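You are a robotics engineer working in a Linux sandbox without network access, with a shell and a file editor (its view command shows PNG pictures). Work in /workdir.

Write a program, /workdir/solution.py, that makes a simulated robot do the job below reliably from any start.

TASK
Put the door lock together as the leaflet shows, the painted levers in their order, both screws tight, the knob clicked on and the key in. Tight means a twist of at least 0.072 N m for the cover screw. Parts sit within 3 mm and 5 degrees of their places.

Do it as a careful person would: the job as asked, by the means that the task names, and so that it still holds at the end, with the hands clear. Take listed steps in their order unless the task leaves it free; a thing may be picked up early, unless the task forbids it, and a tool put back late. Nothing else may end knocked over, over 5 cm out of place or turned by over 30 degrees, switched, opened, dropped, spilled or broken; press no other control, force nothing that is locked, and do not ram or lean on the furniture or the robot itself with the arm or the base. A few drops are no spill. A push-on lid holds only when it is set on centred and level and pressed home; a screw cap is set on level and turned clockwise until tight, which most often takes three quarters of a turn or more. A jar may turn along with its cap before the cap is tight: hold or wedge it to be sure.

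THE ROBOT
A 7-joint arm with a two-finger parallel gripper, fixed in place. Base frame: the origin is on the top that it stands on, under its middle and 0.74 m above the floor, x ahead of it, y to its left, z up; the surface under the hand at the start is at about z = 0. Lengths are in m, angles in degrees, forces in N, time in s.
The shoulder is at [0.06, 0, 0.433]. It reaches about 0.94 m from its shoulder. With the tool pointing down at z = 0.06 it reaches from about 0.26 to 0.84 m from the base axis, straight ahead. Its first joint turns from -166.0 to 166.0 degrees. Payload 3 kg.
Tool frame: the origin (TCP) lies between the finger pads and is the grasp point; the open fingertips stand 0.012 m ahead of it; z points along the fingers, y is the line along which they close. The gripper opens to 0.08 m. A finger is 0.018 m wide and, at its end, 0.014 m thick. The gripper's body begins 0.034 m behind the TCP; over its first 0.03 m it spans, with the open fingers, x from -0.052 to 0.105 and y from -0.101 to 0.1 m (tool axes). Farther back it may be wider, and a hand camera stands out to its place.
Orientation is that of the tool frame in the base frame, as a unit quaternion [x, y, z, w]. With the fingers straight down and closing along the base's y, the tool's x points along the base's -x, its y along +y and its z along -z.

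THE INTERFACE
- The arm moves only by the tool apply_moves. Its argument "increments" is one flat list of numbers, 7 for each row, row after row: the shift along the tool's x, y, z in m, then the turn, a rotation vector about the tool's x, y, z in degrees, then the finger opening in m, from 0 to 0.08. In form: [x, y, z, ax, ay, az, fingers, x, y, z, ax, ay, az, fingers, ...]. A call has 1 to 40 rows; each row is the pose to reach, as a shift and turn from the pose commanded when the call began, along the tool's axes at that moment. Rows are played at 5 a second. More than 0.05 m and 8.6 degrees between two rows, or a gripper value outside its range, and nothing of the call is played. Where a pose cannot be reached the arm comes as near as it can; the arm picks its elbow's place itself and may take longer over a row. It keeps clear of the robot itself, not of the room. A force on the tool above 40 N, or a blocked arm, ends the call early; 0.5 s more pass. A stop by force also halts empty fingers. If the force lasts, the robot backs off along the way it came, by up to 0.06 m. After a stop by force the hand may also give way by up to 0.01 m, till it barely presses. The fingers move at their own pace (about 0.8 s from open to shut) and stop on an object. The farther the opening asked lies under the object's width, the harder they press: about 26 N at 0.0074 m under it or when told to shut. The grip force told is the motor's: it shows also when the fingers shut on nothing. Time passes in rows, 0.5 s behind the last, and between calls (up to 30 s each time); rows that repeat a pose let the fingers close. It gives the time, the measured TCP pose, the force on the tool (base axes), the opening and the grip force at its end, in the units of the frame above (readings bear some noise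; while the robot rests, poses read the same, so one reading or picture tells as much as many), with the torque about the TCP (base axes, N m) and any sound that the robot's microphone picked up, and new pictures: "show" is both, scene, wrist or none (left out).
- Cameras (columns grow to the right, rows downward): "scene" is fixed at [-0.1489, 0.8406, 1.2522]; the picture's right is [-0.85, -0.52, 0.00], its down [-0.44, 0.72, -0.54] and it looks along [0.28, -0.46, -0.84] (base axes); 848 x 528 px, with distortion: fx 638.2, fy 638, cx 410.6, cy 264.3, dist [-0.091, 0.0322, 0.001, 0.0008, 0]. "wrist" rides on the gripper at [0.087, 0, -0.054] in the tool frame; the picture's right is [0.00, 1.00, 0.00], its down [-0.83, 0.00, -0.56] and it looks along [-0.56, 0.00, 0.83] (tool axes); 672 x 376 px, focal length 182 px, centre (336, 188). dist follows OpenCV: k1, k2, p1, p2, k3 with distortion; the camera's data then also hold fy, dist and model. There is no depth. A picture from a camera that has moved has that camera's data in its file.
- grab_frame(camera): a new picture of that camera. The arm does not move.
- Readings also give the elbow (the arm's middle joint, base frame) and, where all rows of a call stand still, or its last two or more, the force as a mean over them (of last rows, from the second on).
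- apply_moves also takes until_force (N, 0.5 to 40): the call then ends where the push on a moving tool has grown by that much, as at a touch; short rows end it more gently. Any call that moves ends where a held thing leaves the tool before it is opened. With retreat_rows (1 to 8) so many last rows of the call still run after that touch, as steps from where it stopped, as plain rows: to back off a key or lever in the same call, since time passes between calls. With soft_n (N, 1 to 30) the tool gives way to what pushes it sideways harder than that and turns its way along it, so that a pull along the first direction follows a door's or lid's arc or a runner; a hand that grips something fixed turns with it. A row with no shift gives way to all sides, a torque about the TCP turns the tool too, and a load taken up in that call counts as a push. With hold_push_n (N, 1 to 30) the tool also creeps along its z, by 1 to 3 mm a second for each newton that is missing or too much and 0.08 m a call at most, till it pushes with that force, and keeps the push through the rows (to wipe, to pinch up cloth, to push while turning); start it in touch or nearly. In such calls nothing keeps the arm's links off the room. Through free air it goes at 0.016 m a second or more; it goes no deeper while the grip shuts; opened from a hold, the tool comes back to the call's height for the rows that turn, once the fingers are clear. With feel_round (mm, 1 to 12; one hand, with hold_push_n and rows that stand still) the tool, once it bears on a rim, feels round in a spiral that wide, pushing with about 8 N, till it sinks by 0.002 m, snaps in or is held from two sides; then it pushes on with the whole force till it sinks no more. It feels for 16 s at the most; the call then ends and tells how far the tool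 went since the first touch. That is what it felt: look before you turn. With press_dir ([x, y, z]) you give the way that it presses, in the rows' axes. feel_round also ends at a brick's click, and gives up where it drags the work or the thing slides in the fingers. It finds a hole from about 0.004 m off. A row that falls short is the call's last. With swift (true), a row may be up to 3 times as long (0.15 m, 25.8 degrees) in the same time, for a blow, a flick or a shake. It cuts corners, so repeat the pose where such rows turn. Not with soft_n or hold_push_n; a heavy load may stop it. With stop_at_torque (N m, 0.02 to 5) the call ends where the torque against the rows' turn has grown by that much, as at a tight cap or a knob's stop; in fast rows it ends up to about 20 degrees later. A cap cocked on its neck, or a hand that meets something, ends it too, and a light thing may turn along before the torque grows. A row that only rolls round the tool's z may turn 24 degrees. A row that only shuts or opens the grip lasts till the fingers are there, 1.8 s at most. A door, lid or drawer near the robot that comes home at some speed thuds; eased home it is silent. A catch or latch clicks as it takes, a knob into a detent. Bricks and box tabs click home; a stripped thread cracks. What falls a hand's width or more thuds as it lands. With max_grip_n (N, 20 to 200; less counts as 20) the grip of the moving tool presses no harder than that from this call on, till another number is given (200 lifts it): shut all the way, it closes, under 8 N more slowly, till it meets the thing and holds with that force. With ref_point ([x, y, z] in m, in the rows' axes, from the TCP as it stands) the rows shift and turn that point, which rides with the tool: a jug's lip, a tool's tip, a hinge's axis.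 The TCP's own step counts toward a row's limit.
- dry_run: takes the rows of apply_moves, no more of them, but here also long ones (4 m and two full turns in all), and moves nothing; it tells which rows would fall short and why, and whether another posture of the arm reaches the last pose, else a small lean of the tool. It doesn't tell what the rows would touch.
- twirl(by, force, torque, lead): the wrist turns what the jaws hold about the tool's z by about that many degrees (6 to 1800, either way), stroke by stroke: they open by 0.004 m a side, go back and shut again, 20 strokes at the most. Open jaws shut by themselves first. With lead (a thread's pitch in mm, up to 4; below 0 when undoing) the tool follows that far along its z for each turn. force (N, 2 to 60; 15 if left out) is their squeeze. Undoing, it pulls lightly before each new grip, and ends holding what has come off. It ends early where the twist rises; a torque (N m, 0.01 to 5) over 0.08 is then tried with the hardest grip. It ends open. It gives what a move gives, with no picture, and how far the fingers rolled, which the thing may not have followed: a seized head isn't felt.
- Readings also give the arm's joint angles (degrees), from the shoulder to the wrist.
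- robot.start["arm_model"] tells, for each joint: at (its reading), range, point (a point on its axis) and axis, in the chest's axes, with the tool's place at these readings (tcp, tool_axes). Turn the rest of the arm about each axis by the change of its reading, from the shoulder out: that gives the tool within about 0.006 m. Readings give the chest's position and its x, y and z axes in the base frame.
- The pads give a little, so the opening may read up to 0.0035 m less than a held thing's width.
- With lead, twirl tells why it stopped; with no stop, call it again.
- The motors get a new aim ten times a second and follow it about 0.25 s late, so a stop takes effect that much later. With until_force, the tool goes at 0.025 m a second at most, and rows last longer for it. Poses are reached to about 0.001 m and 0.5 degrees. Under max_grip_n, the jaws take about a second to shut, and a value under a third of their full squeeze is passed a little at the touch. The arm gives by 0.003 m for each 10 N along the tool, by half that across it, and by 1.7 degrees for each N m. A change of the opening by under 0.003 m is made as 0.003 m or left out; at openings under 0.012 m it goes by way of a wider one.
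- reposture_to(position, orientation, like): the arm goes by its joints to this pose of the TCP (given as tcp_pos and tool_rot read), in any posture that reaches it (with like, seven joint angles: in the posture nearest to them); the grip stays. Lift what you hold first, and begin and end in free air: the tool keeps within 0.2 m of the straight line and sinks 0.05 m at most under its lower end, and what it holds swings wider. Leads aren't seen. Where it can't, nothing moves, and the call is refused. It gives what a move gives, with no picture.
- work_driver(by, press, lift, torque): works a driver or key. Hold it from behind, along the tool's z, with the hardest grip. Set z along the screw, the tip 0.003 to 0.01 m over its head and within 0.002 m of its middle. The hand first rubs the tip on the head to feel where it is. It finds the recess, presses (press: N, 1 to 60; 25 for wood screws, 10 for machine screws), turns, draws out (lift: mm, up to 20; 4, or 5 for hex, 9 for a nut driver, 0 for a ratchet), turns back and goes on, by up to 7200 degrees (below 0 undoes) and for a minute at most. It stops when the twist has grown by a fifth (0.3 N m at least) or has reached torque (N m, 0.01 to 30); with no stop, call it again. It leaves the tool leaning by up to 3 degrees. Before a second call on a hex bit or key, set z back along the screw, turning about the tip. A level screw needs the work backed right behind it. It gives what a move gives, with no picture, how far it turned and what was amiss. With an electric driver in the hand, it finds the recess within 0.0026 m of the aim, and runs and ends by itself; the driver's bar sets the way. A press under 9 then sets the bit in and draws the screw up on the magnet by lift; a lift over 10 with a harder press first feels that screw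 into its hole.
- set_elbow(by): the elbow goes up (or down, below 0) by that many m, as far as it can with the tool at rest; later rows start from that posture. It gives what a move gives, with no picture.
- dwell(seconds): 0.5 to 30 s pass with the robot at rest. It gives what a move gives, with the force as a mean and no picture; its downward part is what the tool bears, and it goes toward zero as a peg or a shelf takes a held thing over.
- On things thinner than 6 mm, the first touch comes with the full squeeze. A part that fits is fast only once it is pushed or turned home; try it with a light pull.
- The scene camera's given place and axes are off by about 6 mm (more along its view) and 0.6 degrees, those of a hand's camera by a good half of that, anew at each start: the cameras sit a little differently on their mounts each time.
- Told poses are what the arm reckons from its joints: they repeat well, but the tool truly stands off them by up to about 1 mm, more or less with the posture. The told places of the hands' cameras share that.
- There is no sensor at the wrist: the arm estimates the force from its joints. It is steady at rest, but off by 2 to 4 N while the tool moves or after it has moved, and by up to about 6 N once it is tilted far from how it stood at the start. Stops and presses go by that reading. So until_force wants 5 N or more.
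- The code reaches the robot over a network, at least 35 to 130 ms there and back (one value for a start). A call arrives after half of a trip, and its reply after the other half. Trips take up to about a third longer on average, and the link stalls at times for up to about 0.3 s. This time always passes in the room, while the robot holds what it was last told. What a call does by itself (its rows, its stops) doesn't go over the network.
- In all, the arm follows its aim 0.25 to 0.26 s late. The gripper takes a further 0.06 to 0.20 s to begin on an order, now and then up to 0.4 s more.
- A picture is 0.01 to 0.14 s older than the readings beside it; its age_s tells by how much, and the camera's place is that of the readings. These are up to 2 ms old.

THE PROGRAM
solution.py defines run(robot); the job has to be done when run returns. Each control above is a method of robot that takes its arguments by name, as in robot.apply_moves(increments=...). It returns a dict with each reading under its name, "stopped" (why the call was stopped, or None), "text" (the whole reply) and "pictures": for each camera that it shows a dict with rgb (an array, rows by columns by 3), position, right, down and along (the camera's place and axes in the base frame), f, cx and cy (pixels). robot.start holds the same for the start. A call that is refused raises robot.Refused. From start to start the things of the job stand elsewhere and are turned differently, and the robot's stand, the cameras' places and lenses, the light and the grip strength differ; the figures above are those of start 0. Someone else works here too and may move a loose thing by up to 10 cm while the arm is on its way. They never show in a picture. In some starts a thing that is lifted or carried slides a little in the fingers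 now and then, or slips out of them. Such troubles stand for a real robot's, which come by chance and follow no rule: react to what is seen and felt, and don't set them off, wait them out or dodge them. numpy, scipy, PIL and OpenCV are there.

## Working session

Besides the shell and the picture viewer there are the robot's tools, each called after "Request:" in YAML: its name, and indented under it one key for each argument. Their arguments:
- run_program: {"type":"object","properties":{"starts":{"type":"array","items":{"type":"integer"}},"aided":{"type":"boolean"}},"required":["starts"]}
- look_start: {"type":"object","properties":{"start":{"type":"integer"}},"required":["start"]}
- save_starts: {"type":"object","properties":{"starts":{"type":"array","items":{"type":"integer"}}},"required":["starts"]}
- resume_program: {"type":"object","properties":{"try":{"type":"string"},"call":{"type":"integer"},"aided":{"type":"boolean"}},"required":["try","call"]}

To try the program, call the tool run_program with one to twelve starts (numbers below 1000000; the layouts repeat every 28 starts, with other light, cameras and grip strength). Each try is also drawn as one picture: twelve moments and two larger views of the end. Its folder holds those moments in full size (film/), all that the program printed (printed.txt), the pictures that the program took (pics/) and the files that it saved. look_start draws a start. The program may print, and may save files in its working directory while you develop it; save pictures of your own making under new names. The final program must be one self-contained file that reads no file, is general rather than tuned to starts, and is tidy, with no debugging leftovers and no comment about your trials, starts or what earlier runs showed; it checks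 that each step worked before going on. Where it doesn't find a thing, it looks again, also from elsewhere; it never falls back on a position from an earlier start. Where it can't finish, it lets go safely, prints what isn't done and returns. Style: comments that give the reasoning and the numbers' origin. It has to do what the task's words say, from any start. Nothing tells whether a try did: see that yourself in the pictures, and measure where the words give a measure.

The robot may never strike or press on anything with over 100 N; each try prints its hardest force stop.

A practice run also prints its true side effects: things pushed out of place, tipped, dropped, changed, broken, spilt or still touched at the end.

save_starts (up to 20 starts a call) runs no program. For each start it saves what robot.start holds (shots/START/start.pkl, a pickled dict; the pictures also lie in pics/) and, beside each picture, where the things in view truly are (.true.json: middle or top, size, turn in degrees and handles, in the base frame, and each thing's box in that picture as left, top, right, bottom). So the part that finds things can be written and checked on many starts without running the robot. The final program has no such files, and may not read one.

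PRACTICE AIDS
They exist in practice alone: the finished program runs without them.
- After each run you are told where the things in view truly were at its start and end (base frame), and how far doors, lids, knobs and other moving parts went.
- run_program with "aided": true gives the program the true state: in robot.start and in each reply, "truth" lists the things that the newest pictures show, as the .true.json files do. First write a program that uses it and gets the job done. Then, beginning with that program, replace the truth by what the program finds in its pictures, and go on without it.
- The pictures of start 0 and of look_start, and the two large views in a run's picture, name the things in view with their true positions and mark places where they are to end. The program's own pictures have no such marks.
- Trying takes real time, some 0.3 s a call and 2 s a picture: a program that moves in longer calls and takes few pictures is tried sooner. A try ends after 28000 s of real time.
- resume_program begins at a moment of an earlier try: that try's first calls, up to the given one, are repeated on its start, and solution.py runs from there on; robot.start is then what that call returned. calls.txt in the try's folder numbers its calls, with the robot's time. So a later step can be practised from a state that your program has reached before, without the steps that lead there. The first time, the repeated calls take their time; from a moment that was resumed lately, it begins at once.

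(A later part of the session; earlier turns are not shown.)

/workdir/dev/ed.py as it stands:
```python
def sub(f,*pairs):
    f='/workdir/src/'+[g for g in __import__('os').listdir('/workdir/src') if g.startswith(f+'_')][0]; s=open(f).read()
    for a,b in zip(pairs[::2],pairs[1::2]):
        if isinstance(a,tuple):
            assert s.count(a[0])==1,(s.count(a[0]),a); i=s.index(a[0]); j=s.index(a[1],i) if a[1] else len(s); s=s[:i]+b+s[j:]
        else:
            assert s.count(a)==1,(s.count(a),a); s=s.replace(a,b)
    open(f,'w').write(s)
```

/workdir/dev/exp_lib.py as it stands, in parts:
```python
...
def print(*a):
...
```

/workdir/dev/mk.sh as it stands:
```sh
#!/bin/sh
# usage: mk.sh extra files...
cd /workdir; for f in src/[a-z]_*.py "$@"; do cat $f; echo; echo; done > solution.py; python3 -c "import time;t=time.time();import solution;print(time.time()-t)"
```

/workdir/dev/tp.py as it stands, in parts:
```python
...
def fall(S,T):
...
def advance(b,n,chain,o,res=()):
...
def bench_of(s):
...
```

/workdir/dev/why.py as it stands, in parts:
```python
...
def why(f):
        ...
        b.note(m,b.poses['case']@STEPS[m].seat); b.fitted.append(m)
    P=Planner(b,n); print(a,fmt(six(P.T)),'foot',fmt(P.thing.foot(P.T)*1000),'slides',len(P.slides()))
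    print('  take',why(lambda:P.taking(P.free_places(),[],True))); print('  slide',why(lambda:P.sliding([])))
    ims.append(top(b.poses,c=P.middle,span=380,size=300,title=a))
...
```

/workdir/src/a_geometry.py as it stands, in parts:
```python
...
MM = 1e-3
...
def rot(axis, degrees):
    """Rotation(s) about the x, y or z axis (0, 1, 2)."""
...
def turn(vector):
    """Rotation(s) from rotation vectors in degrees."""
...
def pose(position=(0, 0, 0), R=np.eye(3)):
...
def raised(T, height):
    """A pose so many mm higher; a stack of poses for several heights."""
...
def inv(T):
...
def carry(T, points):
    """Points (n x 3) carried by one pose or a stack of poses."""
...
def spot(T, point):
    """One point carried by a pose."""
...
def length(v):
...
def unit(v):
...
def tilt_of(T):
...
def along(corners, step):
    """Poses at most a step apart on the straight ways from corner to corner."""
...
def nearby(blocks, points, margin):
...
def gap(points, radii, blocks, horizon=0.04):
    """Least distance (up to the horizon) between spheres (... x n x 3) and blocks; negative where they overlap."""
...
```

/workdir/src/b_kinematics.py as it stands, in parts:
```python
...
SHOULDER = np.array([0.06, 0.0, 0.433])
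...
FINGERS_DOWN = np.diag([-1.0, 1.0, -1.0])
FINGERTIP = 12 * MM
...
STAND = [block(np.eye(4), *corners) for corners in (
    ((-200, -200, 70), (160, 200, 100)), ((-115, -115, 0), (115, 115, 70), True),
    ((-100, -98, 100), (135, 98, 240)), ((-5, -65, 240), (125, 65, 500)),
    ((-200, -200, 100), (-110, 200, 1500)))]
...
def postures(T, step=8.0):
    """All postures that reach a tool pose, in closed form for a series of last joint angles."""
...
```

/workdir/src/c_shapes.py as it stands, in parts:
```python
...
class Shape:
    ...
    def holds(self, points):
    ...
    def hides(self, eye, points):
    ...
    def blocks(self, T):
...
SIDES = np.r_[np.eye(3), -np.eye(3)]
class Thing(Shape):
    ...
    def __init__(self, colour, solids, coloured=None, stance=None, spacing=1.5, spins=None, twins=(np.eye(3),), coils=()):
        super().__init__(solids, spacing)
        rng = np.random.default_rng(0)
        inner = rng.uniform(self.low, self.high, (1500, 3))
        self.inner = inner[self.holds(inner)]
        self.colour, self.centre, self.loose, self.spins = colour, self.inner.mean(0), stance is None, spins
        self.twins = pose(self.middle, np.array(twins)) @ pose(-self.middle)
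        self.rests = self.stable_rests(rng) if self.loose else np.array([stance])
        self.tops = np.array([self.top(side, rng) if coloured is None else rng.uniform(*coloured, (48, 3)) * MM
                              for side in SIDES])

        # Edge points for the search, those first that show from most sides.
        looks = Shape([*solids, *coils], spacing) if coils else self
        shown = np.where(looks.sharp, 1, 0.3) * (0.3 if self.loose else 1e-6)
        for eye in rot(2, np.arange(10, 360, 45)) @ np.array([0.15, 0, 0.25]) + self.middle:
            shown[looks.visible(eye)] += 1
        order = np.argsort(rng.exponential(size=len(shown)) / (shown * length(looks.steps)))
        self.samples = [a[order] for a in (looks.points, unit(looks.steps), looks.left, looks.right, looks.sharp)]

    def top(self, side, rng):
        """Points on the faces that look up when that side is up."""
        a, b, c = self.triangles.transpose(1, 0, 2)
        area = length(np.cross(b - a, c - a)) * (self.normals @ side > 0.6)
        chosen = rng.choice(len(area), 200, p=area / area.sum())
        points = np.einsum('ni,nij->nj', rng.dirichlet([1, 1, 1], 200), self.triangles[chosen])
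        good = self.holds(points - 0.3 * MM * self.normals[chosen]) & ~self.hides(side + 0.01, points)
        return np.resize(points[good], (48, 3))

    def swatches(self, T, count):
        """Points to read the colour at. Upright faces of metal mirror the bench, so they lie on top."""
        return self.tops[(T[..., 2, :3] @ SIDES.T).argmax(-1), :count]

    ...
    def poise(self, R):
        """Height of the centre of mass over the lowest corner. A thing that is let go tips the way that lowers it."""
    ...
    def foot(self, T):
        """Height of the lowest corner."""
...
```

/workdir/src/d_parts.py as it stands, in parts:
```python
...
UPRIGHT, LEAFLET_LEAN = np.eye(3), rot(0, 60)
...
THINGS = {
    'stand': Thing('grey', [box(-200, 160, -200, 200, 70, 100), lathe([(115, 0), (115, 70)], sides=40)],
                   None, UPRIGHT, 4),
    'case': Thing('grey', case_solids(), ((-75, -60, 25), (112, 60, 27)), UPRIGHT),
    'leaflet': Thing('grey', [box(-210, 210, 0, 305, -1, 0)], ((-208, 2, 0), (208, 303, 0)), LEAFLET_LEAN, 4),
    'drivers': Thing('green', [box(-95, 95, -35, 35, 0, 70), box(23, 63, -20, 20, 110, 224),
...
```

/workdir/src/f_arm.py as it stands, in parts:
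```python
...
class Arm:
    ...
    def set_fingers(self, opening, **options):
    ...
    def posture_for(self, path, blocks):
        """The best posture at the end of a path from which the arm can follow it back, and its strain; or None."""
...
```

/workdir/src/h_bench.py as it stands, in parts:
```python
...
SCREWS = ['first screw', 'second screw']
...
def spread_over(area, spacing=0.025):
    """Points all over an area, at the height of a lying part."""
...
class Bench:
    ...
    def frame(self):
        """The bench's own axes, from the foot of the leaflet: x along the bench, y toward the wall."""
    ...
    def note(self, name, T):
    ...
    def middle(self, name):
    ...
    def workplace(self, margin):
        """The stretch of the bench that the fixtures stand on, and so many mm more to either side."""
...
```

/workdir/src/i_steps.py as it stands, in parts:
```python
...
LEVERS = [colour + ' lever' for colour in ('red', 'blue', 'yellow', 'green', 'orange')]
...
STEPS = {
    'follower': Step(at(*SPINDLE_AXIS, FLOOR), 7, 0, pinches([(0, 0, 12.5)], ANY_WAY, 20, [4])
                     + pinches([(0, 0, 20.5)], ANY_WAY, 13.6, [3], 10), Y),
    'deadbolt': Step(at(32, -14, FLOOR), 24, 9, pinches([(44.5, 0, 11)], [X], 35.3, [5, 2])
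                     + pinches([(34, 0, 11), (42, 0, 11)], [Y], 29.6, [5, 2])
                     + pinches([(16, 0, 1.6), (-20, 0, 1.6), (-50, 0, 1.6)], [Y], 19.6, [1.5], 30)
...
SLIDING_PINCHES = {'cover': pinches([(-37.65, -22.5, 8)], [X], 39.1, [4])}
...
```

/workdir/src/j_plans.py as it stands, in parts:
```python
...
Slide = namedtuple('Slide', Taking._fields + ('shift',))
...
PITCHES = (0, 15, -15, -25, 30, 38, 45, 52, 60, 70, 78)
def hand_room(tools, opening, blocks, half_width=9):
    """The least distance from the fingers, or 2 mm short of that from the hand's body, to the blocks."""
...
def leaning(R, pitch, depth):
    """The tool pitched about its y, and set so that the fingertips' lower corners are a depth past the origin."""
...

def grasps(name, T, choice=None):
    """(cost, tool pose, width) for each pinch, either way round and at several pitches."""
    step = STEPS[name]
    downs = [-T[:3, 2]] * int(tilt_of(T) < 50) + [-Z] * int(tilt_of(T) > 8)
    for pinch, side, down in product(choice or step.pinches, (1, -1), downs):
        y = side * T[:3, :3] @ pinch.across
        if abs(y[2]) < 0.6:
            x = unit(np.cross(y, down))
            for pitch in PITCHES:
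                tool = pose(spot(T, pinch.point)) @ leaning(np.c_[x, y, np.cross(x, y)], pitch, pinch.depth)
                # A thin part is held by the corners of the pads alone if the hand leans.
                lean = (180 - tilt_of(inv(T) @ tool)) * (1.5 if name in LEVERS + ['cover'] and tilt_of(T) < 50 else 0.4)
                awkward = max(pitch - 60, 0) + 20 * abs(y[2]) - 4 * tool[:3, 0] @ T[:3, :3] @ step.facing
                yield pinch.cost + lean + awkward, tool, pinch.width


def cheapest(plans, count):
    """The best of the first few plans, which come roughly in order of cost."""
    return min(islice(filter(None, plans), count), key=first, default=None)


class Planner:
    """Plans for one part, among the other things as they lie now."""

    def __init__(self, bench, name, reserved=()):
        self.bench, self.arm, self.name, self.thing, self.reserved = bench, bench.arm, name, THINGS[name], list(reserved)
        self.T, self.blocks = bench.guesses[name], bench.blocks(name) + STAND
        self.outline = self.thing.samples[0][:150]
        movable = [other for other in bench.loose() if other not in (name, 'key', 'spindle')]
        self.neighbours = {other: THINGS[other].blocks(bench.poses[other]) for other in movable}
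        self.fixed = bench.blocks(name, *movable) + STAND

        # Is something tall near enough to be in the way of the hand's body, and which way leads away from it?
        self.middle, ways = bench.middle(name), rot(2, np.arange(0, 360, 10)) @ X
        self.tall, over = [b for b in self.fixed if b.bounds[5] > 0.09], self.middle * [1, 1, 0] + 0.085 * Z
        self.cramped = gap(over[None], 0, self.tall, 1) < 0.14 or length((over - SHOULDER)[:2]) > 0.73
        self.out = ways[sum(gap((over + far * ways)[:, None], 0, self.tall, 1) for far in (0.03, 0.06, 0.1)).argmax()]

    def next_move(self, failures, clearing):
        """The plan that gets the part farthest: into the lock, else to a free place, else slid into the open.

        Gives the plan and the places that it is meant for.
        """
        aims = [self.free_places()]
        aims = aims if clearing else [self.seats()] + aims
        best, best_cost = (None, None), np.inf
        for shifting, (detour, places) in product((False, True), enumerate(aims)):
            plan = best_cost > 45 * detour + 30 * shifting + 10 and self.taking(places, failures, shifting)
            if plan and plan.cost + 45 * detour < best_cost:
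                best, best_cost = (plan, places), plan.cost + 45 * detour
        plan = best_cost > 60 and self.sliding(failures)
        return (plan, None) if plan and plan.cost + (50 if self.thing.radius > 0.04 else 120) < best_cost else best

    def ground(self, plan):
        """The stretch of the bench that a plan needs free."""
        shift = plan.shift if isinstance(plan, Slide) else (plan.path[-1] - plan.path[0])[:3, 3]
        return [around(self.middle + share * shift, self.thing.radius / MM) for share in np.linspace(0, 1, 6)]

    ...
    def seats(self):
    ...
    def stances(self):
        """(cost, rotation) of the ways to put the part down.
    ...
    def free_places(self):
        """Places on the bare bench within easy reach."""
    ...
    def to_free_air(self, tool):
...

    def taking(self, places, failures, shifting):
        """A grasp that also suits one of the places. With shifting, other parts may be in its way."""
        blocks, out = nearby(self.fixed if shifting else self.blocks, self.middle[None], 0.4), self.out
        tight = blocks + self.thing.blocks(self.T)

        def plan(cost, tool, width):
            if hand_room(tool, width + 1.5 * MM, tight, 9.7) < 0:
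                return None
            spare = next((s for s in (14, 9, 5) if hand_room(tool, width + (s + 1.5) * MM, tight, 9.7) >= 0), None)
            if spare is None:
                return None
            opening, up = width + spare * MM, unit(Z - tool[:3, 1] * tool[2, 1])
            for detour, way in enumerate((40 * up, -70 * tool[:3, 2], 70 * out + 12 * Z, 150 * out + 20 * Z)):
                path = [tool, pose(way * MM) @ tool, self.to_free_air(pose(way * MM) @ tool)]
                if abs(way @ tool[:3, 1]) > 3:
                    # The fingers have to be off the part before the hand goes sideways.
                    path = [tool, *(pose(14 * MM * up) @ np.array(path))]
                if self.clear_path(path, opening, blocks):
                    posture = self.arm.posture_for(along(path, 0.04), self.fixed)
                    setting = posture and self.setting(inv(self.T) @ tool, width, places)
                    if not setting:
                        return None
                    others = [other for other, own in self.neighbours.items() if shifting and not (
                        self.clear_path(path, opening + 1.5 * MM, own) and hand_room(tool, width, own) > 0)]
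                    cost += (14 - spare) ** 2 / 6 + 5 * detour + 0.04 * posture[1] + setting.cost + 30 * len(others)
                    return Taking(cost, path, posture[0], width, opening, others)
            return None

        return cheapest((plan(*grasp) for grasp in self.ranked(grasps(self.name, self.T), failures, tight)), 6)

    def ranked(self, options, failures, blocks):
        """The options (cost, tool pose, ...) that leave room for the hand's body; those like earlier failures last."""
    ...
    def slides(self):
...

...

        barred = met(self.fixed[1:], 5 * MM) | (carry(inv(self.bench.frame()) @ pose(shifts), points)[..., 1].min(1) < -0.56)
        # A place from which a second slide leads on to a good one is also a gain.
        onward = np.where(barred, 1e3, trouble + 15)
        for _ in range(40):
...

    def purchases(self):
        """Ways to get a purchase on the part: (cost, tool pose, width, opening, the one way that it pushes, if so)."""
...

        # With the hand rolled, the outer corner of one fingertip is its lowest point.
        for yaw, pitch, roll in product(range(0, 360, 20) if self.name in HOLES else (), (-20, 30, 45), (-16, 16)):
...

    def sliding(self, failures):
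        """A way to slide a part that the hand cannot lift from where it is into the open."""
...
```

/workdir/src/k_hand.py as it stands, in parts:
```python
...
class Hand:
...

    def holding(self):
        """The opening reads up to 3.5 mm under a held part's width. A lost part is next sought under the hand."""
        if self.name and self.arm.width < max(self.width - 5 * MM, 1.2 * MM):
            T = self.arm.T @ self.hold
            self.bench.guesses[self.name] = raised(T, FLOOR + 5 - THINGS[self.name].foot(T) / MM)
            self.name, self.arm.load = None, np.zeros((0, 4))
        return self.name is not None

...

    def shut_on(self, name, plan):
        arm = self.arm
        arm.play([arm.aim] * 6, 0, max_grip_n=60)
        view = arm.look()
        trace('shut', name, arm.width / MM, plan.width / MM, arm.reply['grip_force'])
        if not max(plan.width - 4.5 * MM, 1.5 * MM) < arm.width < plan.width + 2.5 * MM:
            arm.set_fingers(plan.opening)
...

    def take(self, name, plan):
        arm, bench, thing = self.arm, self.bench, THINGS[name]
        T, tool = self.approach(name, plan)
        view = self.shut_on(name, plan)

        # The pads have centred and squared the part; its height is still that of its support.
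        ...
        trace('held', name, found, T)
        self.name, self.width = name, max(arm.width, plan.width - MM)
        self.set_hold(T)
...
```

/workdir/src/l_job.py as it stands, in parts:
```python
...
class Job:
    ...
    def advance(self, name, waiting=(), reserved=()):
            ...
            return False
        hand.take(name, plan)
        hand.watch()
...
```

```bash
cd /workdir/dev; cp -r ../src ../src_bak2; cat > /tmp/e1.py <<'EOF'
from ed import sub
sub('c',
'''        self.tops = np.array([self.top(side, rng)''',
'''        self.surface = self.scatter(np.ones(len(self.normals)), 600, np.random.default_rng(0))
        self.tops = np.array([self.top(side, rng)''',
('    def top(self, side, rng):','    def swatches'),
'''    def scatter(self, weights, count, rng):
        """Random points on the faces, with their normals."""
        a, b, c = self.triangles.transpose(1, 0, 2)
        area = length(np.cross(b - a, c - a)) * weights
        chosen = rng.choice(len(area), count, p=area / area.sum())
        points = np.einsum('ni,nij->nj', rng.dirichlet([1, 1, 1], count), self.triangles[chosen])
        good = self.holds(points - 0.3 * MM * self.normals[chosen])
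        return points[good], self.normals[chosen[good]]

    def top(self, side, rng):
        """Points on the faces that look up when that side is up."""
        points, _ = self.scatter(self.normals @ side > 0.6, 200, rng)
        return np.resize(points[~self.hides(side + 0.01, points)], (48, 3))

''')
sub('j',
('def grasps(name, T','def cheapest'),
'''def grasps(name, T, choice=None):
    """(cost, tool pose, width) for each pinch, either way round and at several pitches."""
    step = STEPS[name]
    downs = [-T[:3, 2]] * int(tilt_of(T) < 50) + [-Z] * int(tilt_of(T) > 8)
    for pinch, side, down in product(choice or step.pinches, (1, -1), downs):
        y = side * T[:3, :3] @ pinch.across
        if abs(y[2]) < 0.6:
            x = unit(np.cross(y, down))
            for pitch in PITCHES:
                tool = pose(spot(T, pinch.point)) @ leaning(np.c_[x, y, np.cross(x, y)], pitch, pinch.depth)
                # A thin part is held by the corners of the pads alone if the hand leans.
                lean = (180 - tilt_of(inv(T) @ tool)) * (1.5 if name in LEVERS + ['cover'] and tilt_of(T) < 50 else 0.4)
                awkward = max(pitch - 60, 0) + 20 * abs(y[2]) - 4 * tool[:3, 0] @ T[:3, :3] @ step.facing
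                yield pinch.cost + lean + awkward, tool, pinch.width


def grabs(thing, T, rng, count=12000):
    """Makeshift grasps at random spots and angles, to get a part out of a corner where no proper one fits."""
    points, normals = carry(T, thing.surface[0]), thing.surface[1] @ T[:3, :3].T
    turns = rot(2, rng.uniform(0, 360, count)) @ FINGERS_DOWN @ rot(0, rng.laplace(0, 4, count))
    for target, R in zip(rng.choice(carry(T, thing.inner), count), turns):
        pitch = rng.uniform(-30, 62)
        tool = pose(target) @ leaning(R, pitch, rng.uniform(1.5, 6) * MM)
        x, y, z = carry(inv(tool), points).T
        inside = np.minimum(9 * MM - np.abs(x), FINGERTIP - z)
        # Each pad needs a face to bear on that is within 40 degrees of square, even if the aim is 2 mm off.
        squareness = normals @ tool[:3, 1] * (inside > 2 * MM)
        if min(squareness.max(), -squareness.min()) > 0.77:
            low, high = y[inside > 0].min(), y[inside > 0].max()
            bite = y[squareness > 0.77].max() - y[squareness < -0.77].min()
            cost = (40 + 0.2 * abs(pitch) + 40 * (2 - np.ptp(squareness)) + 1500 * (high - low - bite)
                    + 300 * length(target - spot(T, thing.centre)))
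            if high - low < min(bite + 8 * MM, 0.06):
                yield cost, tool @ pose((low + high) / 2 * Y), high - low


''',
'''        self.out = ways[''','''        self.grabs = []
        self.out = ways[''',
('        aims = [self.free_places()]','    def ground'),
'''        free, proper = self.free_places(), list(grasps(self.name, self.T))
        if self.name == 'cover':
            # It is too heavy for the corners of the pads.
            proper = [grasp for grasp in proper if tilt_of(inv(self.T) @ grasp[1]) > 160 or tilt_of(self.T) > 50]
        best, best_cost = (None, None), np.inf
        for shifting, (detour, places) in product((False, True), enumerate([self.seats(), free][clearing:])):
            if best_cost > 45 * detour + 30 * shifting + 10:
                plan = self.taking(proper, places, failures, shifting)
                if plan and plan.cost + 45 * detour < best_cost:
                    best, best_cost = (plan, places), plan.cost + 45 * detour
        if best_cost > 60:
            makeshift = list(grabs(self.thing, self.T, self.arm.rng)) if best_cost > 110 else []
            slide = self.sliding(makeshift, failures)
            lift = self.name != 'cover' and self.taking(makeshift, free, failures, True)
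            for plan, places, extra in ((slide, None, 50 if self.thing.radius > 0.04 else 120), (lift, free, 45)):
                if plan and plan.cost + extra < best_cost:
                    best, best_cost = (plan, places), plan.cost + extra
        return best

''',
'        self.grabs = []\n','',
'def taking(self, places, failures, shifting):','def taking(self, options, places, failures, shifting):',
'self.ranked(grasps(self.name, self.T), failures, tight)','self.ranked(options, failures, tight)',
('    def purchases(self):','        # With the hand rolled'),
'''    def purchases(self, makeshift):
        """Ways to get a purchase on the part: (cost, tool pose, width, opening, the one way that it pushes, if so)."""
        T, thing = self.T, self.thing
        for (cost, tool, width), spare in product(grasps(self.name, T, SLIDING_PINCHES.get(self.name)), (10, 5)):
            yield 0.2 * cost + 10 - spare, tool, width, width + spare * MM, None

        # Wide open, the hand may stand to one side; the fingers sweep the part to the middle as they shut.
        for (cost, tool, width), side in product(makeshift, (0, 1, -1)):
            aside = side * (34 * MM - width / 2)
            yield 0.5 * cost + 500 * abs(aside), tool @ pose(aside * Y), width, width + 10 * MM + 2 * abs(aside), None

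        # Two fingertips behind one side of the part push it straight, if its centre is between them.
        corners, centre = carry(T, thing.corners), spot(T, thing.centre)
        for way in (unit(side * [1, 1, 0]) for side in SIDES @ T[:3, :3].T if abs(side[2]) < 0.5):
            behind = centre * [1, 1, 0] + way * ((corners - centre) @ way).min() + Z * max(thing.foot(T) - 2 * MM, MM)
            asides = [0] + [-15 * MM, 15 * MM] * int(np.ptp(corners @ np.cross(way, Z)) > 0.09)
            for side, pitch, aside in product((1, -1), PITCHES, asides):
                R, opening = np.c_[side * way, side * np.cross(way, Z), -Z], max(14 * MM, 1.5 * abs(aside))
                tools = pose(behind - np.outer(np.arange(3, 40, 2) * MM, way)) @ leaning(R, pitch, 0) @ pose(aside * Y)
                for tool in tools[hand_room(tools, opening, thing.blocks(T)) > 2.5 * MM][:1]:
                    yield 15 + 0.15 * abs(pitch) + 300 * abs(aside), tool, 0, opening, way

''',
('    def sliding(self, failures):',None),
'''    def sliding(self, makeshift, failures):
        """A way to slide a part that the hand cannot lift from where it is into the open."""
        fixed, slides = nearby(self.fixed, self.middle[None], 0.5), self.slides()

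        def plan(cost, tool, width, opening, way):
            own = self.thing.blocks(raised(self.T, 0 if width else -3))
            height = np.ptp(carry(self.T, self.thing.corners)[:, 2]) / MM
            over = raised(tool, 0 if width else min(height + 6, 10 if way is None else 60))
            for outside in (raised(over, 40), over @ pose(-70 * MM * Z)):
                path = [tool, over, outside, self.to_free_air(outside)][bool(width):]
                if hand_room(along(path, 12 * MM), opening, fixed + own).min() >= 0:
                    break
            else:
                return None
            suitable = (slide for slide in slides if way is None or unit(slide[1]) @ way > 0.985)
            for extra, shift, others in islice(suitable, 0, 60, 2 if way is None else 1):
                whole = along([*(pose(shift) @ np.array(path[::-1])), *path], 15 * MM)
                if hand_room(whole, opening, fixed).min() >= 0:
                    posture = self.arm.posture_for([*whole[::3], whole[-1]], self.fixed)
                    if posture:
                        met = [other for other, blocks in self.neighbours.items()
                               if other not in others and hand_room(whole, opening, blocks).min() < 0]
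                        cost += extra + 0.04 * posture[1] + 12 * len(met)
                        return Slide(cost, path, posture[0], width, opening, others + met, shift)
            return None

        options = self.ranked(self.purchases(makeshift), failures, fixed) if slides else []
        reachable = (option for option in options
                     if hand_room(option[1], option[3], fixed) >= 0 and len(postures(option[1])))
        return cheapest((plan(*option) for option in islice(reachable, 150)), 6)
''',
'''        # A place from which a second slide''',
'''        if self.thing.foot(self.T) > 4 * MM:
            # The part lies up on something, and should not slide off it.
            borne = (gap((points - 3 * MM * Z + shifts[:, None])[..., None, :], 0, self.blocks[1:]) < 1.5 * MM).sum(1)
            trouble += 40 * (borne < 0.7 * borne[len(cells) // 2])
        # A place from which a second slide''')
sub('k',
('    def holding(self):','            T = self.arm.T @ self.hold\n'),
'''    def holding(self):
        """The fingers shut all the way once a part has left them. A lost part is next sought under the hand."""
        if self.name and 1.2 * MM < self.arm.width < self.width - 4 * MM:
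            self.arm.set_fingers(0)
            self.width = self.arm.width
        if self.name and self.arm.width <= 1.2 * MM:
''',
'''    def shut_on(self, name, plan):
        arm = self.arm
''','''    def shut_on(self, name, plan, exact):
        """The opening reads up to 3.5 mm under a part's width. In a makeshift grasp the part may turn, and so get narrower."""
        arm = self.arm
''',
'if not max(plan.width - 4.5 * MM, 1.5 * MM) < arm.width < plan.width + 2.5 * MM:',
'if not max(exact * plan.width - 4.5 * MM, 1.5 * MM) < arm.width < plan.width + (2.5 if exact else 6) * MM:',
'def take(self, name, plan):','def take(self, name, plan, exact):',
'view = self.shut_on(name, plan)','view = self.shut_on(name, plan, exact)',
'            self.shut_on(name, plan)\n','            self.shut_on(name, plan, False)\n',
'max(arm.width, plan.width - MM)','np.clip(plan.width - MM, arm.width, arm.width + 2.5 * MM)')
sub('l','hand.take(name, plan)','hand.take(name, plan, places[0].in_lock)')
EOF
python3 /tmp/e1.py 2>&1 || PYTHONPATH=. python3 /tmp/e1.py; ./mk.sh
sed -i 's/P.taking(P.free_places(),\[\],True)/P.taking(list(grasps(n,P.T))+G,P.free_places(),[],True)/; s/P.sliding(\[\])/P.sliding(G,[])/; s/^    P=Planner(b,n); print(a/    P=Planner(b,n); G=list(grabs(P.thing,P.T,b.rng)); print(len(G),a/' why.py
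(timeout -s INT 500 python3 tp.py 9 14 24 8 20 > /tmp/a.txt 2>&1 &  timeout -s INT 500 python3 tp.py 23 6 27 3 21 > /tmp/b.txt 2>&1; wait; cat /tmp/a.txt /tmp/b.txt)
```

```text
Traceback (most recent call last):
  File "/tmp/e1.py", line 1, in <module>
    from ed import sub
ModuleNotFoundError: No module named 'ed'
1.3718061447143555
9 19s deadbo c50 w30+14 p25/30 d9.0; [green  by blue l]park; [orange by blue l]slide orange [50.  0.] p52 o14; [orange by blue l]park; slide blue l [110.   0.] p52 o14; knob c56 w33+14 p70/70
14 17s [orange by blue l]park orange c71 w28+14 p30/30 d1.5; slide blue l [ 100. -100.] p40 o78
24 18s [green  by blue l]park; [orange by blue l]slide orange [40.  0.] p-15 o14; [orange by blue l]park; slide blue l [100. -10.] p52 o14
8 24s [green  by blue l]park; [orange by blue l]slide orange [30.  0.] p-15 o14; [orange by blue l]park; slide blue l [ 90. -10.] p52 o14; park spring c85 w13+14 p50/50; park latch  c40 w7+14 p-2/0; slide keep [-50.  80.] p28 o44
20 15s [latch  on blue l]park; slide cover [  0. -60.] p52 o49; [keep by cover]park; slide cover [-30. -70.] p52 o49; [knob by rose]park; slide rose [  0. 120.] p45 o70
23 17s [latch  on red le]park; slide spring [  10. -130.] p33 o28; park rose c59 w40+14 p-19/-19
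6 16s red le c47 w25+14 p-24/-25; [latch  on blue l]park; yellow c60 w29+14 p38/38; park spring c46 w35+14 p-2/-2; [second on cover]park; [keep by cover]park; slide cover [   0. -110.] p38 o49; slide cover [   0. -280.] p-25 o49
27 17s [latch  on red le]park; NONE red lever; park snib c51 w30+14 p3/3; [second on cover]park; slide cover [ -70. -220.] p30 o70
3 16s slide cover [-30. -80.] p52 o49; park second c80 w16+14 p-1/-1 t81>80; park second c61 w9+14 p15/16 t81>80
21 7s [second on cover]park second c33 w9+14 p27/30; NONE cover
```

```bash
cd /workdir/dev; grep -l hold_push ../runs/02*/trace.txt | head; cat > tr.py <<'EOF'
import tp
from tp import *
tp.VERB=True
rng=np.random.default_rng(int(sys.argv[1]))
for n in STEPS:
    if n in LEVERS[1:] or n==SCREWS[1] or (sys.argv[2:] and not any(n.startswith(a) for a in sys.argv[2:])): continue
    S=THINGS[n]; seen=[]
    for R in list(S.rests[24:]):
        U=fall(S,pose(R=R))
        if tilt_of(U)<30 or any(U[2,:3]@v>0.9 for v in seen): continue
        seen.append(U[2,:3]); s=rng.choice([0,1,2,5,10,12,13,16,17]); b=bench_of(s)
        for m in STEPS:
            if m==n: break
            b.note(m,b.poses['case']@STEPS[m].seat); b.fitted.append(m)
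        pts=spread_over(b.workplace(100),0.02); r=length((pts-SHOULDER)[:,:2])
        pts=pts[(gap(pts[:,None],0,b.blocks(n)[1:]+STAND,0.2)>S.radius+0.02)&(r>0.25)&(r<0.7)&(carry(inv(b.frame()),pts)[:,1]<-0.12)]
        T=pose(rng.choice(pts),rot(2,rng.uniform(0,360))@U[:3,:3])@pose(-S.middle); b.note(n,raised(T,-S.foot(T)/MM)); o=[]; t=time.time()
        for k in range(6):
            r=advance(b,n,[],o)
            if r is not False: break
        print('OK ' if r else 'BAD',s,n[:6],fmt(U[2,:3]),'%.0fs'%(time.time()-t),'; '.join(o).replace(n[:6]+' ','')[:230],flush=True)
EOF
(timeout -s INT 550 python3 tr.py 0 fol dead red snib spr lat > /tmp/a.txt 2>&1 &  timeout -s INT 550 python3 tr.py 1 cov fir ke spi ros kno > /tmp/b.txt 2>&1; wait; cat /tmp/a.txt /tmp/b.txt)
```

```text
../runs/020_start0/trace.txt
../runs/020_start1/trace.txt
../runs/020_start17/trace.txt
../runs/020_start7/trace.txt
../runs/021_start23/trace.txt
BAD 16 follow [0 -0.5 -0.9] 15s park c79 w20+14 p51/-9 t90>90; park c94 w23+14 p4/4 t90>90; park c94 w23+14 p1/1 t90>90; park c94 w23+14 p-1/-1 t90>90; park c94 w23+14 p5/5 t90>90; park c78 w32+14 p0/42 t48>48
OK  2 follow [-0.1 0.7 0.7] 0s c8 w20+14 p52/4
OK  1 follow [-0.5 0.9 0] 5s slide [  0. 100.] p38 o30; park c44 w20+14 p30/-27 t33>0; c1 w20+14 p0/0
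OK  10 follow [1 0 0] 2s park c39 w20+9 p44/-25 t20>0; c0 w20+14 p0/0
OK  12 follow [0.2 1 0] 2s park c32 w20+14 p44/-29 t16>0; c-0 w20+14 p0/0
OK  2 follow [0.7 -0.1 0.7] 0s c44 w14+14 p2/38
BAD 5 follow [-0.8 -0.6 0] 15s slide [  0. -20.] p30 o24; park c92 w23+14 p4/4 t90>90; park c91 w23+14 p0/0 t90>90; park c91 w23+14 p2/2 t90>90; park c92 w23+14 p5/5 t90>90; park c78 w32+14 p-2/40 d1.5 t48>48
BAD 13 follow [0 0 -1] 22s park c97 w20+14 p0/0 t180>180; park c94 w20+14 p4/4 t180>180; park c93 w20+14 p-3/-3 t180>180; park c93 w32+14 p0/0 t180>180; park c94 w20+14 p1/1 t180>180; park c94 w20+14 p-1/-1 t180>180
OK  0 follow [-0.9 0.5 0] 5s park c95 w23+14 p2/2 t90>90; park c73 w27+14 p1/42 t48>48; c18 w14+14 p47/0
OK  0 deadbo [0 0 -1] 4s park c77 w30+14 p52/-70 t61>0; c1 w35+14 p0/0
OK  5 deadbo [0 -1 0] 1s park c19 w35+14 p60/-30; c1 w35+14 p0/0
OK  0 deadbo [-1 0 0] 1s c64 w20+14 p60/-30 d7.5
OK  2 red le [0 0 -1] 3s park c94 w25+14 p-25/76 t79>0; c3 w25+14 p0/0
Traceback (most recent call last):
  File "/workdir/dev/tr.py", line 19, in <module>
    r=advance(b,n,[],o)
  File "/workdir/dev/tp.py", line 14, in advance
    p,pl=P.next_move([],bool(chain))
         ~~~~~~~~~~~^^^^^^^^^^^^^^^^
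  File "/workdir/src/j_plans.py", line 104, in next_move
    slide = self.sliding(makeshift, failures)
  File "/workdir/src/j_plans.py", line 301, in sliding
    fixed, slides = nearby(self.fixed, self.middle[None], 0.5), self.slides()
                                                                ~~~~~~~~~~~^^
  File "/workdir/src/j_plans.py", line 244, in slides
    tools = pose(shifts)[:, None] @ [tool for _, tool, _ in sorted(grasps(self.name, self.T), key=first)[:2]]
            ~~~~~~~~~~~~~~~~~~~~~~^~~~~~~~~~~~~~~~~~~~~~~~~~~~~~~~~~~~~~~~~~~~~~~~~~~~~~~~~~~~~~~~~~~~~~~~~~~
ValueError: matmul: Input operand 1 has a mismatch in its core dimension 0, with gufunc signature (n?,k),(k,m?)->(n?,m?) (size 0 is different from 4)
BAD 10 cover [0 -0.1 -1] 1s NONE cover
OK  0 first  [-1 0 0.2] 0s c21 w9+14 p52/-28 d2.0
BAD 2 first  [0 0 -1] 38s park c93 w9+14 p-1/-1 t180>180; park c92 w9+14 p0/0 t180>180; park c92 w5+14 p1/1 t180>180; park c92 w5+14 p0/0 t180>180; park c92 w9+14 p-1/-1 t180>180; park c92 w5+14 p0/0 t180>180
OK  2 first  [1 0 0.2] 3s park c51 w9+14 p45/46 t81>80; c22 w9+14 p52/-28 d2.0
OK  12 keep [0 0 -1] 6s park c84 w4+14 p-1/86 t90>90; park c16 w31+14 p60/-30; c11 w31+14 p0/0 d5.5
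Traceback (most recent call last):
  File "/workdir/dev/tr.py", line 19, in <module>
    r=advance(b,n,[],o)
  File "/workdir/dev/tp.py", line 14, in advance
    p,pl=P.next_move([],bool(chain))
         ~~~~~~~~~~~^^^^^^^^^^^^^^^^
  File "/workdir/src/j_plans.py", line 104, in next_move
    slide = self.sliding(makeshift, failures)
  File "/workdir/src/j_plans.py", line 301, in sliding
    fixed, slides = nearby(self.fixed, self.middle[None], 0.5), self.slides()
                                                                ~~~~~~~~~~~^^
  File "/workdir/src/j_plans.py", line 244, in slides
    tools = pose(shifts)[:, None] @ [tool for _, tool, _ in sorted(grasps(self.name, self.T), key=first)[:2]]
            ~~~~~~~~~~~~~~~~~~~~~~^~~~~~~~~~~~~~~~~~~~~~~~~~~~~~~~~~~~~~~~~~~~~~~~~~~~~~~~~~~~~~~~~~~~~~~~~~~
ValueError: matmul: Input operand 1 has a mismatch in its core dimension 0, with gufunc signature (n?,k),(k,m?)->(n?,m?) (size 0 is different from 4)
```

```bash
cd /workdir/dev; cat > /tmp/e1.py <<'EOF'
from ed import sub
sub('j',
'cost = (40 + 0.2 * abs(pitch) + 40','cost = (94 - 0.3 * tilt_of(inv(T) @ tool) + 40',
('        free, proper = self.free_places()','    def ground'),
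'''        proper = list(grasps(self.name, self.T))
        if self.name == 'cover':
            # It is too heavy for the corners of the pads.
            proper = [grasp for grasp in proper if tilt_of(inv(self.T) @ grasp[1]) > 160]
        free, found = self.free_places(self.stances()), [(np.inf, None, None)]

        def consider(options, places, shifting, extra):
            if places and min(found, key=first)[0] > extra + 30 * shifting + 10:
                plan = self.taking(options, places, failures, shifting)
                found.extend([(plan.cost + extra, plan, places)] if plan else [])

        for shifting in (False, True):
            consider(proper, [] if clearing else self.seats(), shifting, 0)
            consider(proper, free, shifting, 45)
        if min(found, key=first)[0] > 60:
            makeshift = list(grabs(self.thing, self.T, self.arm.rng)) if min(found, key=first)[0] > 110 else []
            slide = self.sliding(makeshift, failures)
            found.extend([(slide.cost + (50 if self.thing.radius > 0.04 else 120), slide, None)] if slide else [])
            if self.name != 'cover':
                consider(makeshift, free, True, 45)
                if tilt_of(self.T) > 40:
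                    consider(proper + makeshift, self.free_places([(45, self.T[:3, :3])]), True, 100)
        return min(found, key=first)[1:]

''',
('    def stances(self):','        bench, thing = self.bench, self.thing'),
'''    def stances(self):
        """(cost, rotation) of the ways to put the part down.

        Close over the bench, the hand can turn a part over by little more than 80 degrees. So one that is
        not upright may be let go leaning, if it will fall upright, or onto a side as a step on the way.
        """
        thing, T, found = self.thing, self.T, [(0, UPRIGHT)] * (self.name not in ('key', 'spindle'))
        if tilt_of(T) > 40 or not found:
            for axis in SIDES[[0, 1, 3, 4]] if abs(T[2, 2]) > 0.8 else [unit(np.cross(T[2, :3], Z))]:
                leans, rest = turn(np.outer(np.arange(181), axis)), np.arange(181)
                heights = np.pad(thing.poise(leans), 1, constant_values=1)
                for _ in leans:
                    rest += np.argmin([heights[rest], heights[rest + 1], heights[rest + 2]], 0) - 1
                found += [(5 + rest[angle] / 3.5 + abs(angle - rest[angle]) / 4, leans[angle]) for angle in range(15, 170, 15)
                          if rest[angle + 10] == rest[angle] and (rest[angle] < tilt_of(T) - 30 or tilt_of(T) < 40)]
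        return found

    def free_places(self, stances):
        """Places on the bare bench within easy reach."""
''',
'product(self.stances(), range','product(stances, range',
'''        tools = pose(shifts)[:, None] @ [tool for _, tool, _ in sorted(grasps(self.name, self.T), key=first)[:2]]
''','''        tools = [tool for _, tool, _ in sorted(grasps(self.name, self.T), key=first)[:2]]
        tools = pose(shifts)[:, None] @ (tools or [pose(self.middle, FINGERS_DOWN)])
''',
'''        return cheapest((plan(*grasp) for grasp in self.ranked(options, failures, tight)), 6)''',
'''        roomy = (grasp for grasp in self.ranked(options, failures, tight)
                 if hand_room(grasp[1], grasp[2] + 1.5 * MM, tight, 9.7) >= 0)
        return cheapest((plan(*grasp) for grasp in islice(roomy, 150)), 6)''',
'''            if hand_room(tool, width + 1.5 * MM, tight, 9.7) < 0:
                return None
''','')
sub('l','''                setting = planner.setting(inv(hand.hold), hand.width, planner.free_places())
''','''                places = planner.free_places(planner.stances() + [(60, planner.T[:3, :3])])
                setting = planner.setting(inv(hand.hold), hand.width, places)
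''')
EOF
PYTHONPATH=. python3 /tmp/e1.py; ./mk.sh; sed -i 's/P.free_places()/P.free_places(P.stances())/' why.py
(timeout -s INT 550 python3 tr.py 0 fol dead red snib spr lat > /tmp/a.txt 2>&1 &  timeout -s INT 550 python3 tr.py 1 fir ke spi ros kno > /tmp/b.txt 2>&1; wait; cat /tmp/a.txt /tmp/b.txt)
```

```text
1.2245702743530273
OK  16 follow [0 -0.5 -0.9] 7s park c80 w20+14 p51/-9 t90>90; park c75 w19+14 p54/-19 t15>0; c2 w20+14 p0/0
OK  2 follow [-0.1 0.7 0.7] 0s c8 w20+14 p52/4
OK  1 follow [-0.5 0.9 0] 6s slide [  0. 100.] p38 o30; park c42 w20+14 p30/-30 t30>0; c1 w20+14 p0/0
OK  10 follow [1 0 0] 2s park c37 w20+9 p44/-30 t15>0; c2 w20+14 p0/0
OK  12 follow [0.2 1 0] 2s park c31 w20+14 p44/-30 t15>0; c-0 w20+14 p0/0
OK  2 follow [0.7 -0.1 0.7] 0s c44 w14+14 p2/38
OK  5 follow [-0.8 -0.6 0] 4s park c76 w24+14 p50/-25 t15>0; c-1 w20+14 p0/0
OK  13 follow [0 0 -1] 7s park c99 w20+14 p52/-23 t105>90; [keep by follow]; park keep c4 w31+14 p0/0; c18 w20+14 p51/-38
OK  0 follow [-0.9 0.5 0] 12s [knob by follow]; park knob c2 w33+14 p0/0; park c87 w27+14 p57/-16 t15>0; c0 w20+14 p0/0
OK  0 deadbo [0 0 -1] 4s park c77 w30+14 p52/-71 t60>0; c1 w35+14 p0/0
OK  5 deadbo [0 -1 0] 2s park c19 w35+14 p60/-30; c1 w35+14 p0/0
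OK  0 deadbo [-1 0 0] 2s c64 w20+14 p60/-30 d7.5
OK  2 red le [0 0 -1] 7s park c94 w25+14 p-25/80 t75>0; c3 w25+14 p0/0
OK  10 red le [0 -1 0] 5s slide [ 0. 70.] p45 o14; park c92 w5+14 p-18/-14 t60>0; c6 w25+14 p0/0
OK  5 snib [0.9 0.4 0] 7s slide [ -80. -130.] p61 o26; park c83 w27+14 p-11/47 t30>0; c4 w28+14 p0/0
OK  16 snib [0 -1 0] 2s park c46 w28+14 p-25/50 t15>0; c4 w25+14 p0/0
OK  16 snib [-1 0 0] 2s park c37 w25+14 p45/-30 t15>0; c2 w28+14 p0/0
OK  16 snib [0 1 0] 2s park c12 w28+14 p60/-30; c3 w28+14 p0/0
OK  5 snib [0 0 -1] 5s park c106 w25+14 p52/-23 t105>90; c21 w25+14 p60/-30
OK  0 spring [-1 0 0] 4s park c37 w13+14 p45/-30 t15>0; c3 w13+14 p0/0 d0.5
OK  13 spring [1 0 0] 0s c28 w13+14 p60/-30 d6.5
OK  13 latch  [0 -1 0] 2s park c51 w7+14 p60/-30 d0.5; c3 w8+14 p0/0
OK  13 latch  [0 0 -1] 8s park c111 w21+14 p57/-59 t60>0; c3 w8+14 p0/0
OK  2 latch  [0 1 0] 2s park c49 w38+14 p60/-15 t15>0; c3 w8+14 p0/0
OK  0 latch  [1 0 0] 1s park c18 w8+14 p60/-30 d0.5; c4 w8+14 p0/0
OK  10 first  [-1 0 0.2] 0s c22 w9+14 p52/-28 d2.0
OK  0 first  [0 0 -1] 7s park c103 w9+14 p45/-15 d1.0 t120>80; c29 w9+14 p52/-28 d2.0
OK  2 first  [1 0 0.2] 0s c22 w9+14 p52/-28 d2.0
OK  2 keep [0 0 -1] 7s park c91 w31+14 p45/-75 t60>0; c11 w31+14 p0/0 d5.5
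BAD 12 keep [1 0 0] 21s park c121 w23+14 p-6/-6 t90>90; park c120 w25+14 p0/0 t90>90; park c120 w24+14 p-9/-9 t90>90; park c118 w24+14 p-5/-5 t90>90; park c121 w26+14 p12/12 t90>90; park c118 w23+14 p3/3 t90>90
OK  16 keep [0 -1 0] 9s slide [ 0. 40.] p15 o41; park c36 w31+14 p60/-30; c10 w31+14 p0/0 d5.5
OK  16 keep [-1 0 0] 3s park c89 w20+14 p44/-30 t15>0; c10 w31+14 p0/0 d5.5
BAD 1 key [1 0.1 0] 16s park c125 w26+14 p3/3 t90>90; park c120 w6+14 p-12/-12 t90>90; park c127 w17+14 p-4/-4 t90>90; park c113 w6+14 p26/26 t90>90; park c124 w6+9 p12/12 t90>90; park c126 w9+14 p-3/-3 t90>90
OK  17 key [0 1 0] 0s c20 w4+14 p52/-38
OK  17 key [0 -0.2 -1] 4s park c92 w4+14 p52/-32 t105>90; c36 w4+14 p-25/65
BAD 0 key [0 -1 0.2] 20s park c64 w4+14 p38/38 t80>80; park c55 w4+14 p52/52 t80>80; park c55 w4+14 p52/52 t80>80; park c55 w4+14 p52/52 t80>80; park c55 w4+14 p52/52 t80>80; park c55 w4+14 p52/52 t80>80
BAD 10 key [-1 0.1 0] 12s park c129 w6+14 p-7/-7 t90>90; park c124 w6+14 p-22/-22 t90>90; park c122 w26+14 p2/2 t90>90; park c126 w16+14 p-7/-7 t90>90; park c121 w5+14 p24/24 t90>90; park c124 w6+14 p20/20 t90>90
OK  13 spindl [0 1 0] 0s c24 w8+14 p45/-45
OK  2 spindl [0 -1 0] 0s c27 w8+14 p45/-45
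OK  13 spindl [1 0 0] 2s park c117 w9+14 p48/48 t90>90; c24 w8+14 p45/-45
OK  5 spindl [-1 0 0] 0s c58 w8+14 p38/-52 t180>180
BAD 5 rose [-1 0 0] 1s NONE rose
BAD 5 rose [0 0 -1] 65s park c104 w40+14 p52/52 t180>180; park c103 w40+14 p52/52 t180>180; park c103 w40+14 p52/52 t180>180; park c103 w40+14 p52/52 t180>180; park c103 w40+14 p52/52 t180>180; park c103 w40+14 p52/52 t180>180
OK  5 rose [1 0 0] 2s park c22 w40+14 p60/-15 t15>0; c2 w40+14 p0/0
OK  16 knob [-0.1 1 0.2] 0s c30 w54+14 p52/-28
OK  10 knob [0 0 -1] 6s park c82 w33+14 p52/-38 t90>81; c35 w54+14 p45/-35
OK  1 knob [-0.1 -1 0.2] 0s c34 w54+14 p52/-28
OK  5 knob [-0.1 0.8 -0.7] 16s slide [  0. -30.] p15 o64; park c92 w54+14 p-25/31 t75>81; c35 w54+14 p45/-36
```

```bash
cd /workdir/dev; cat > /tmp/e1.py <<'EOF'
from ed import sub
sub('j',
("                found += [(5 + rest[angle] / 3.5","        return found"),
'''                for angle in {*range(15, 170, 15), *rest} - {0}:
                    outcome = angle if angle in rest else rest[angle + 10]
                    if outcome < tilt_of(T) - 30 or tilt_of(T) < 40:
                        found.append((5 + outcome / 3.5 + abs(angle - outcome) / 4, leans[angle]))
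''')
EOF
PYTHONPATH=. python3 /tmp/e1.py; ./mk.sh; cat > /tmp/k.py <<'EOF'
import sys; sys.argv=['x']
from tp import *
exec(open('why.py').read().split('ims=[]')[0])
n='key'; S=THINGS[n]
for s,sg,yaw in ((1,90,0),(1,90,180),(10,-90,0),(10,-90,180),(10,-90,90)):
    b=bench_of(s)
    for m in STEPS:
        if m==n: break
        b.note(m,b.poses['case']@STEPS[m].seat); b.fitted.append(m)
    P=Planner(b,n); pl=P.free_places([(0,fall(S,pose(R=rot(1,sg)))[:3,:3])]); b.note(n,pl[yaw//45].T)
    P=Planner(b,n); print(s,fmt(six(P.T)),fmt(spot(P.T,np.array([0,0,.0597]))*1000))
    print('  take',why(lambda:P.taking(list(grasps(n,P.T)),P.seats(),[],True)))
EOF
PYTHONPATH=. timeout -s INT 200 python3 /tmp/k.py; grep -n "return None" ../src/j_plans.py
```

```text
1.4042062759399414
183:                return None
212:                return None
223:                        return None
228:            return None
319:                return None
330:            return NoneTraceback (most recent call last):
  File "/tmp/k.py", line 2, in <module>
    from tp import *
  File "/workdir/dev/tp.py", line 1, in <module>
    from sv import *
  File "/workdir/dev/sv.py", line 1, in <module>
    from ld import *
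  File "/workdir/dev/ld.py", line 3, in <module>
    from sheet import sheet
  File "/workdir/dev/sheet.py", line 1, in <module>
    import cv2,numpy as np
ModuleNotFoundError: No module named 'cv2'
```

```bash
cd /workdir/dev; cp /tmp/k.py k.py; timeout -s INT 200 python3 k.py
```

```text
1 [335.2 -271.5 2.9 2.4 90 2.4] [394.9 -271.5 2.9]
  take ranked:243:26x1
1 [407.9 -271.5 2.9 125.8 -3.3 -125.8] [348.2 -271.5 2.9]
  take ranked:243:28x1
10 [391.5 -287.5 2.9 2.4 -90 -2.4] [331.8 -287.5 2.9]
  take ranked:243:28x1
10 [318.8 -287.5 2.9 125.8 3.3 125.8] [378.5 -287.5 2.9]
  take ranked:243:24x1
10 [355.1 -251.1 2.9 70.7 -67.1 67.1] [355.1 -310.8 2.9]
  take ranked:243:28x1
```

```bash
cd /workdir/dev; grep -n "def blocks" -A12 ../src/c_shapes.py; grep -n "bounds\|boxes" ../src/c_shapes.py; cat >> k.py <<'EOF'
for c,tool,w in grasps(n,P.T): print(round(c),w,pitch(tool),fmt(hand_room(tool,w+1.5*MM,P.blocks,9.7)*1000),[fmt(hand_room(tool,w+1.5*MM,[k],9.7)*1000) for k in S.blocks(P.T)])
EOF
timeout -s INT 200 python3 k.py | tail -12
```

```text
121:    def blocks(self, T):
122-        return [block(T, *bounds) for bounds in self.boxes]
123-
124-
125-SIDES = np.r_[np.eye(3), -np.eye(3)]
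126-
127-
128-class Thing(Shape):
129-    """A shape with what the search needs: its colour, points that have it, and the ways it can lie.
130-
131-    A fixture has a stance. A round thing spins about one axis; twins are the turns that leave a thing alike.
132-    """
133-
56:        triangles, normals, edges, self.boxes = [], [], {}, []
71:                self.boxes.append((low, high, round_))
122:        return [block(T, *bounds) for bounds in self.boxes]
107 0.026000000000000002 78 -32.44 [0.75, -4.49, -5.01]
58 0.026000000000000002 0 -0.51 [0.75, 3.0, 3.0]
52 0.026000000000000002 15 -0.42 [0.75, 3.0, 3.0]
64 0.026000000000000002 -15 -0.42 [0.75, 3.0, 3.0]
68 0.026000000000000002 -25 -0.41 [0.75, 3.0, 3.0]
46 0.026000000000000002 30 -0.42 [0.75, 3.0, 3.0]
43 0.026000000000000002 38 -0.45 [0.75, 3.0, 3.0]
40 0.026000000000000002 45 -0.51 [0.75, 3.0, 3.0]
37 0.026000000000000002 52 -0.58 [0.75, 3.0, 3.0]
34 0.026000000000000002 60 -10.19 [0.75, 3.0, 3.0]
40 0.026000000000000002 70 -22.64 [0.75, 3.0, 3.0]
45 0.026000000000000002 78 -32.44 [0.75, 3.0, 3.0]
```

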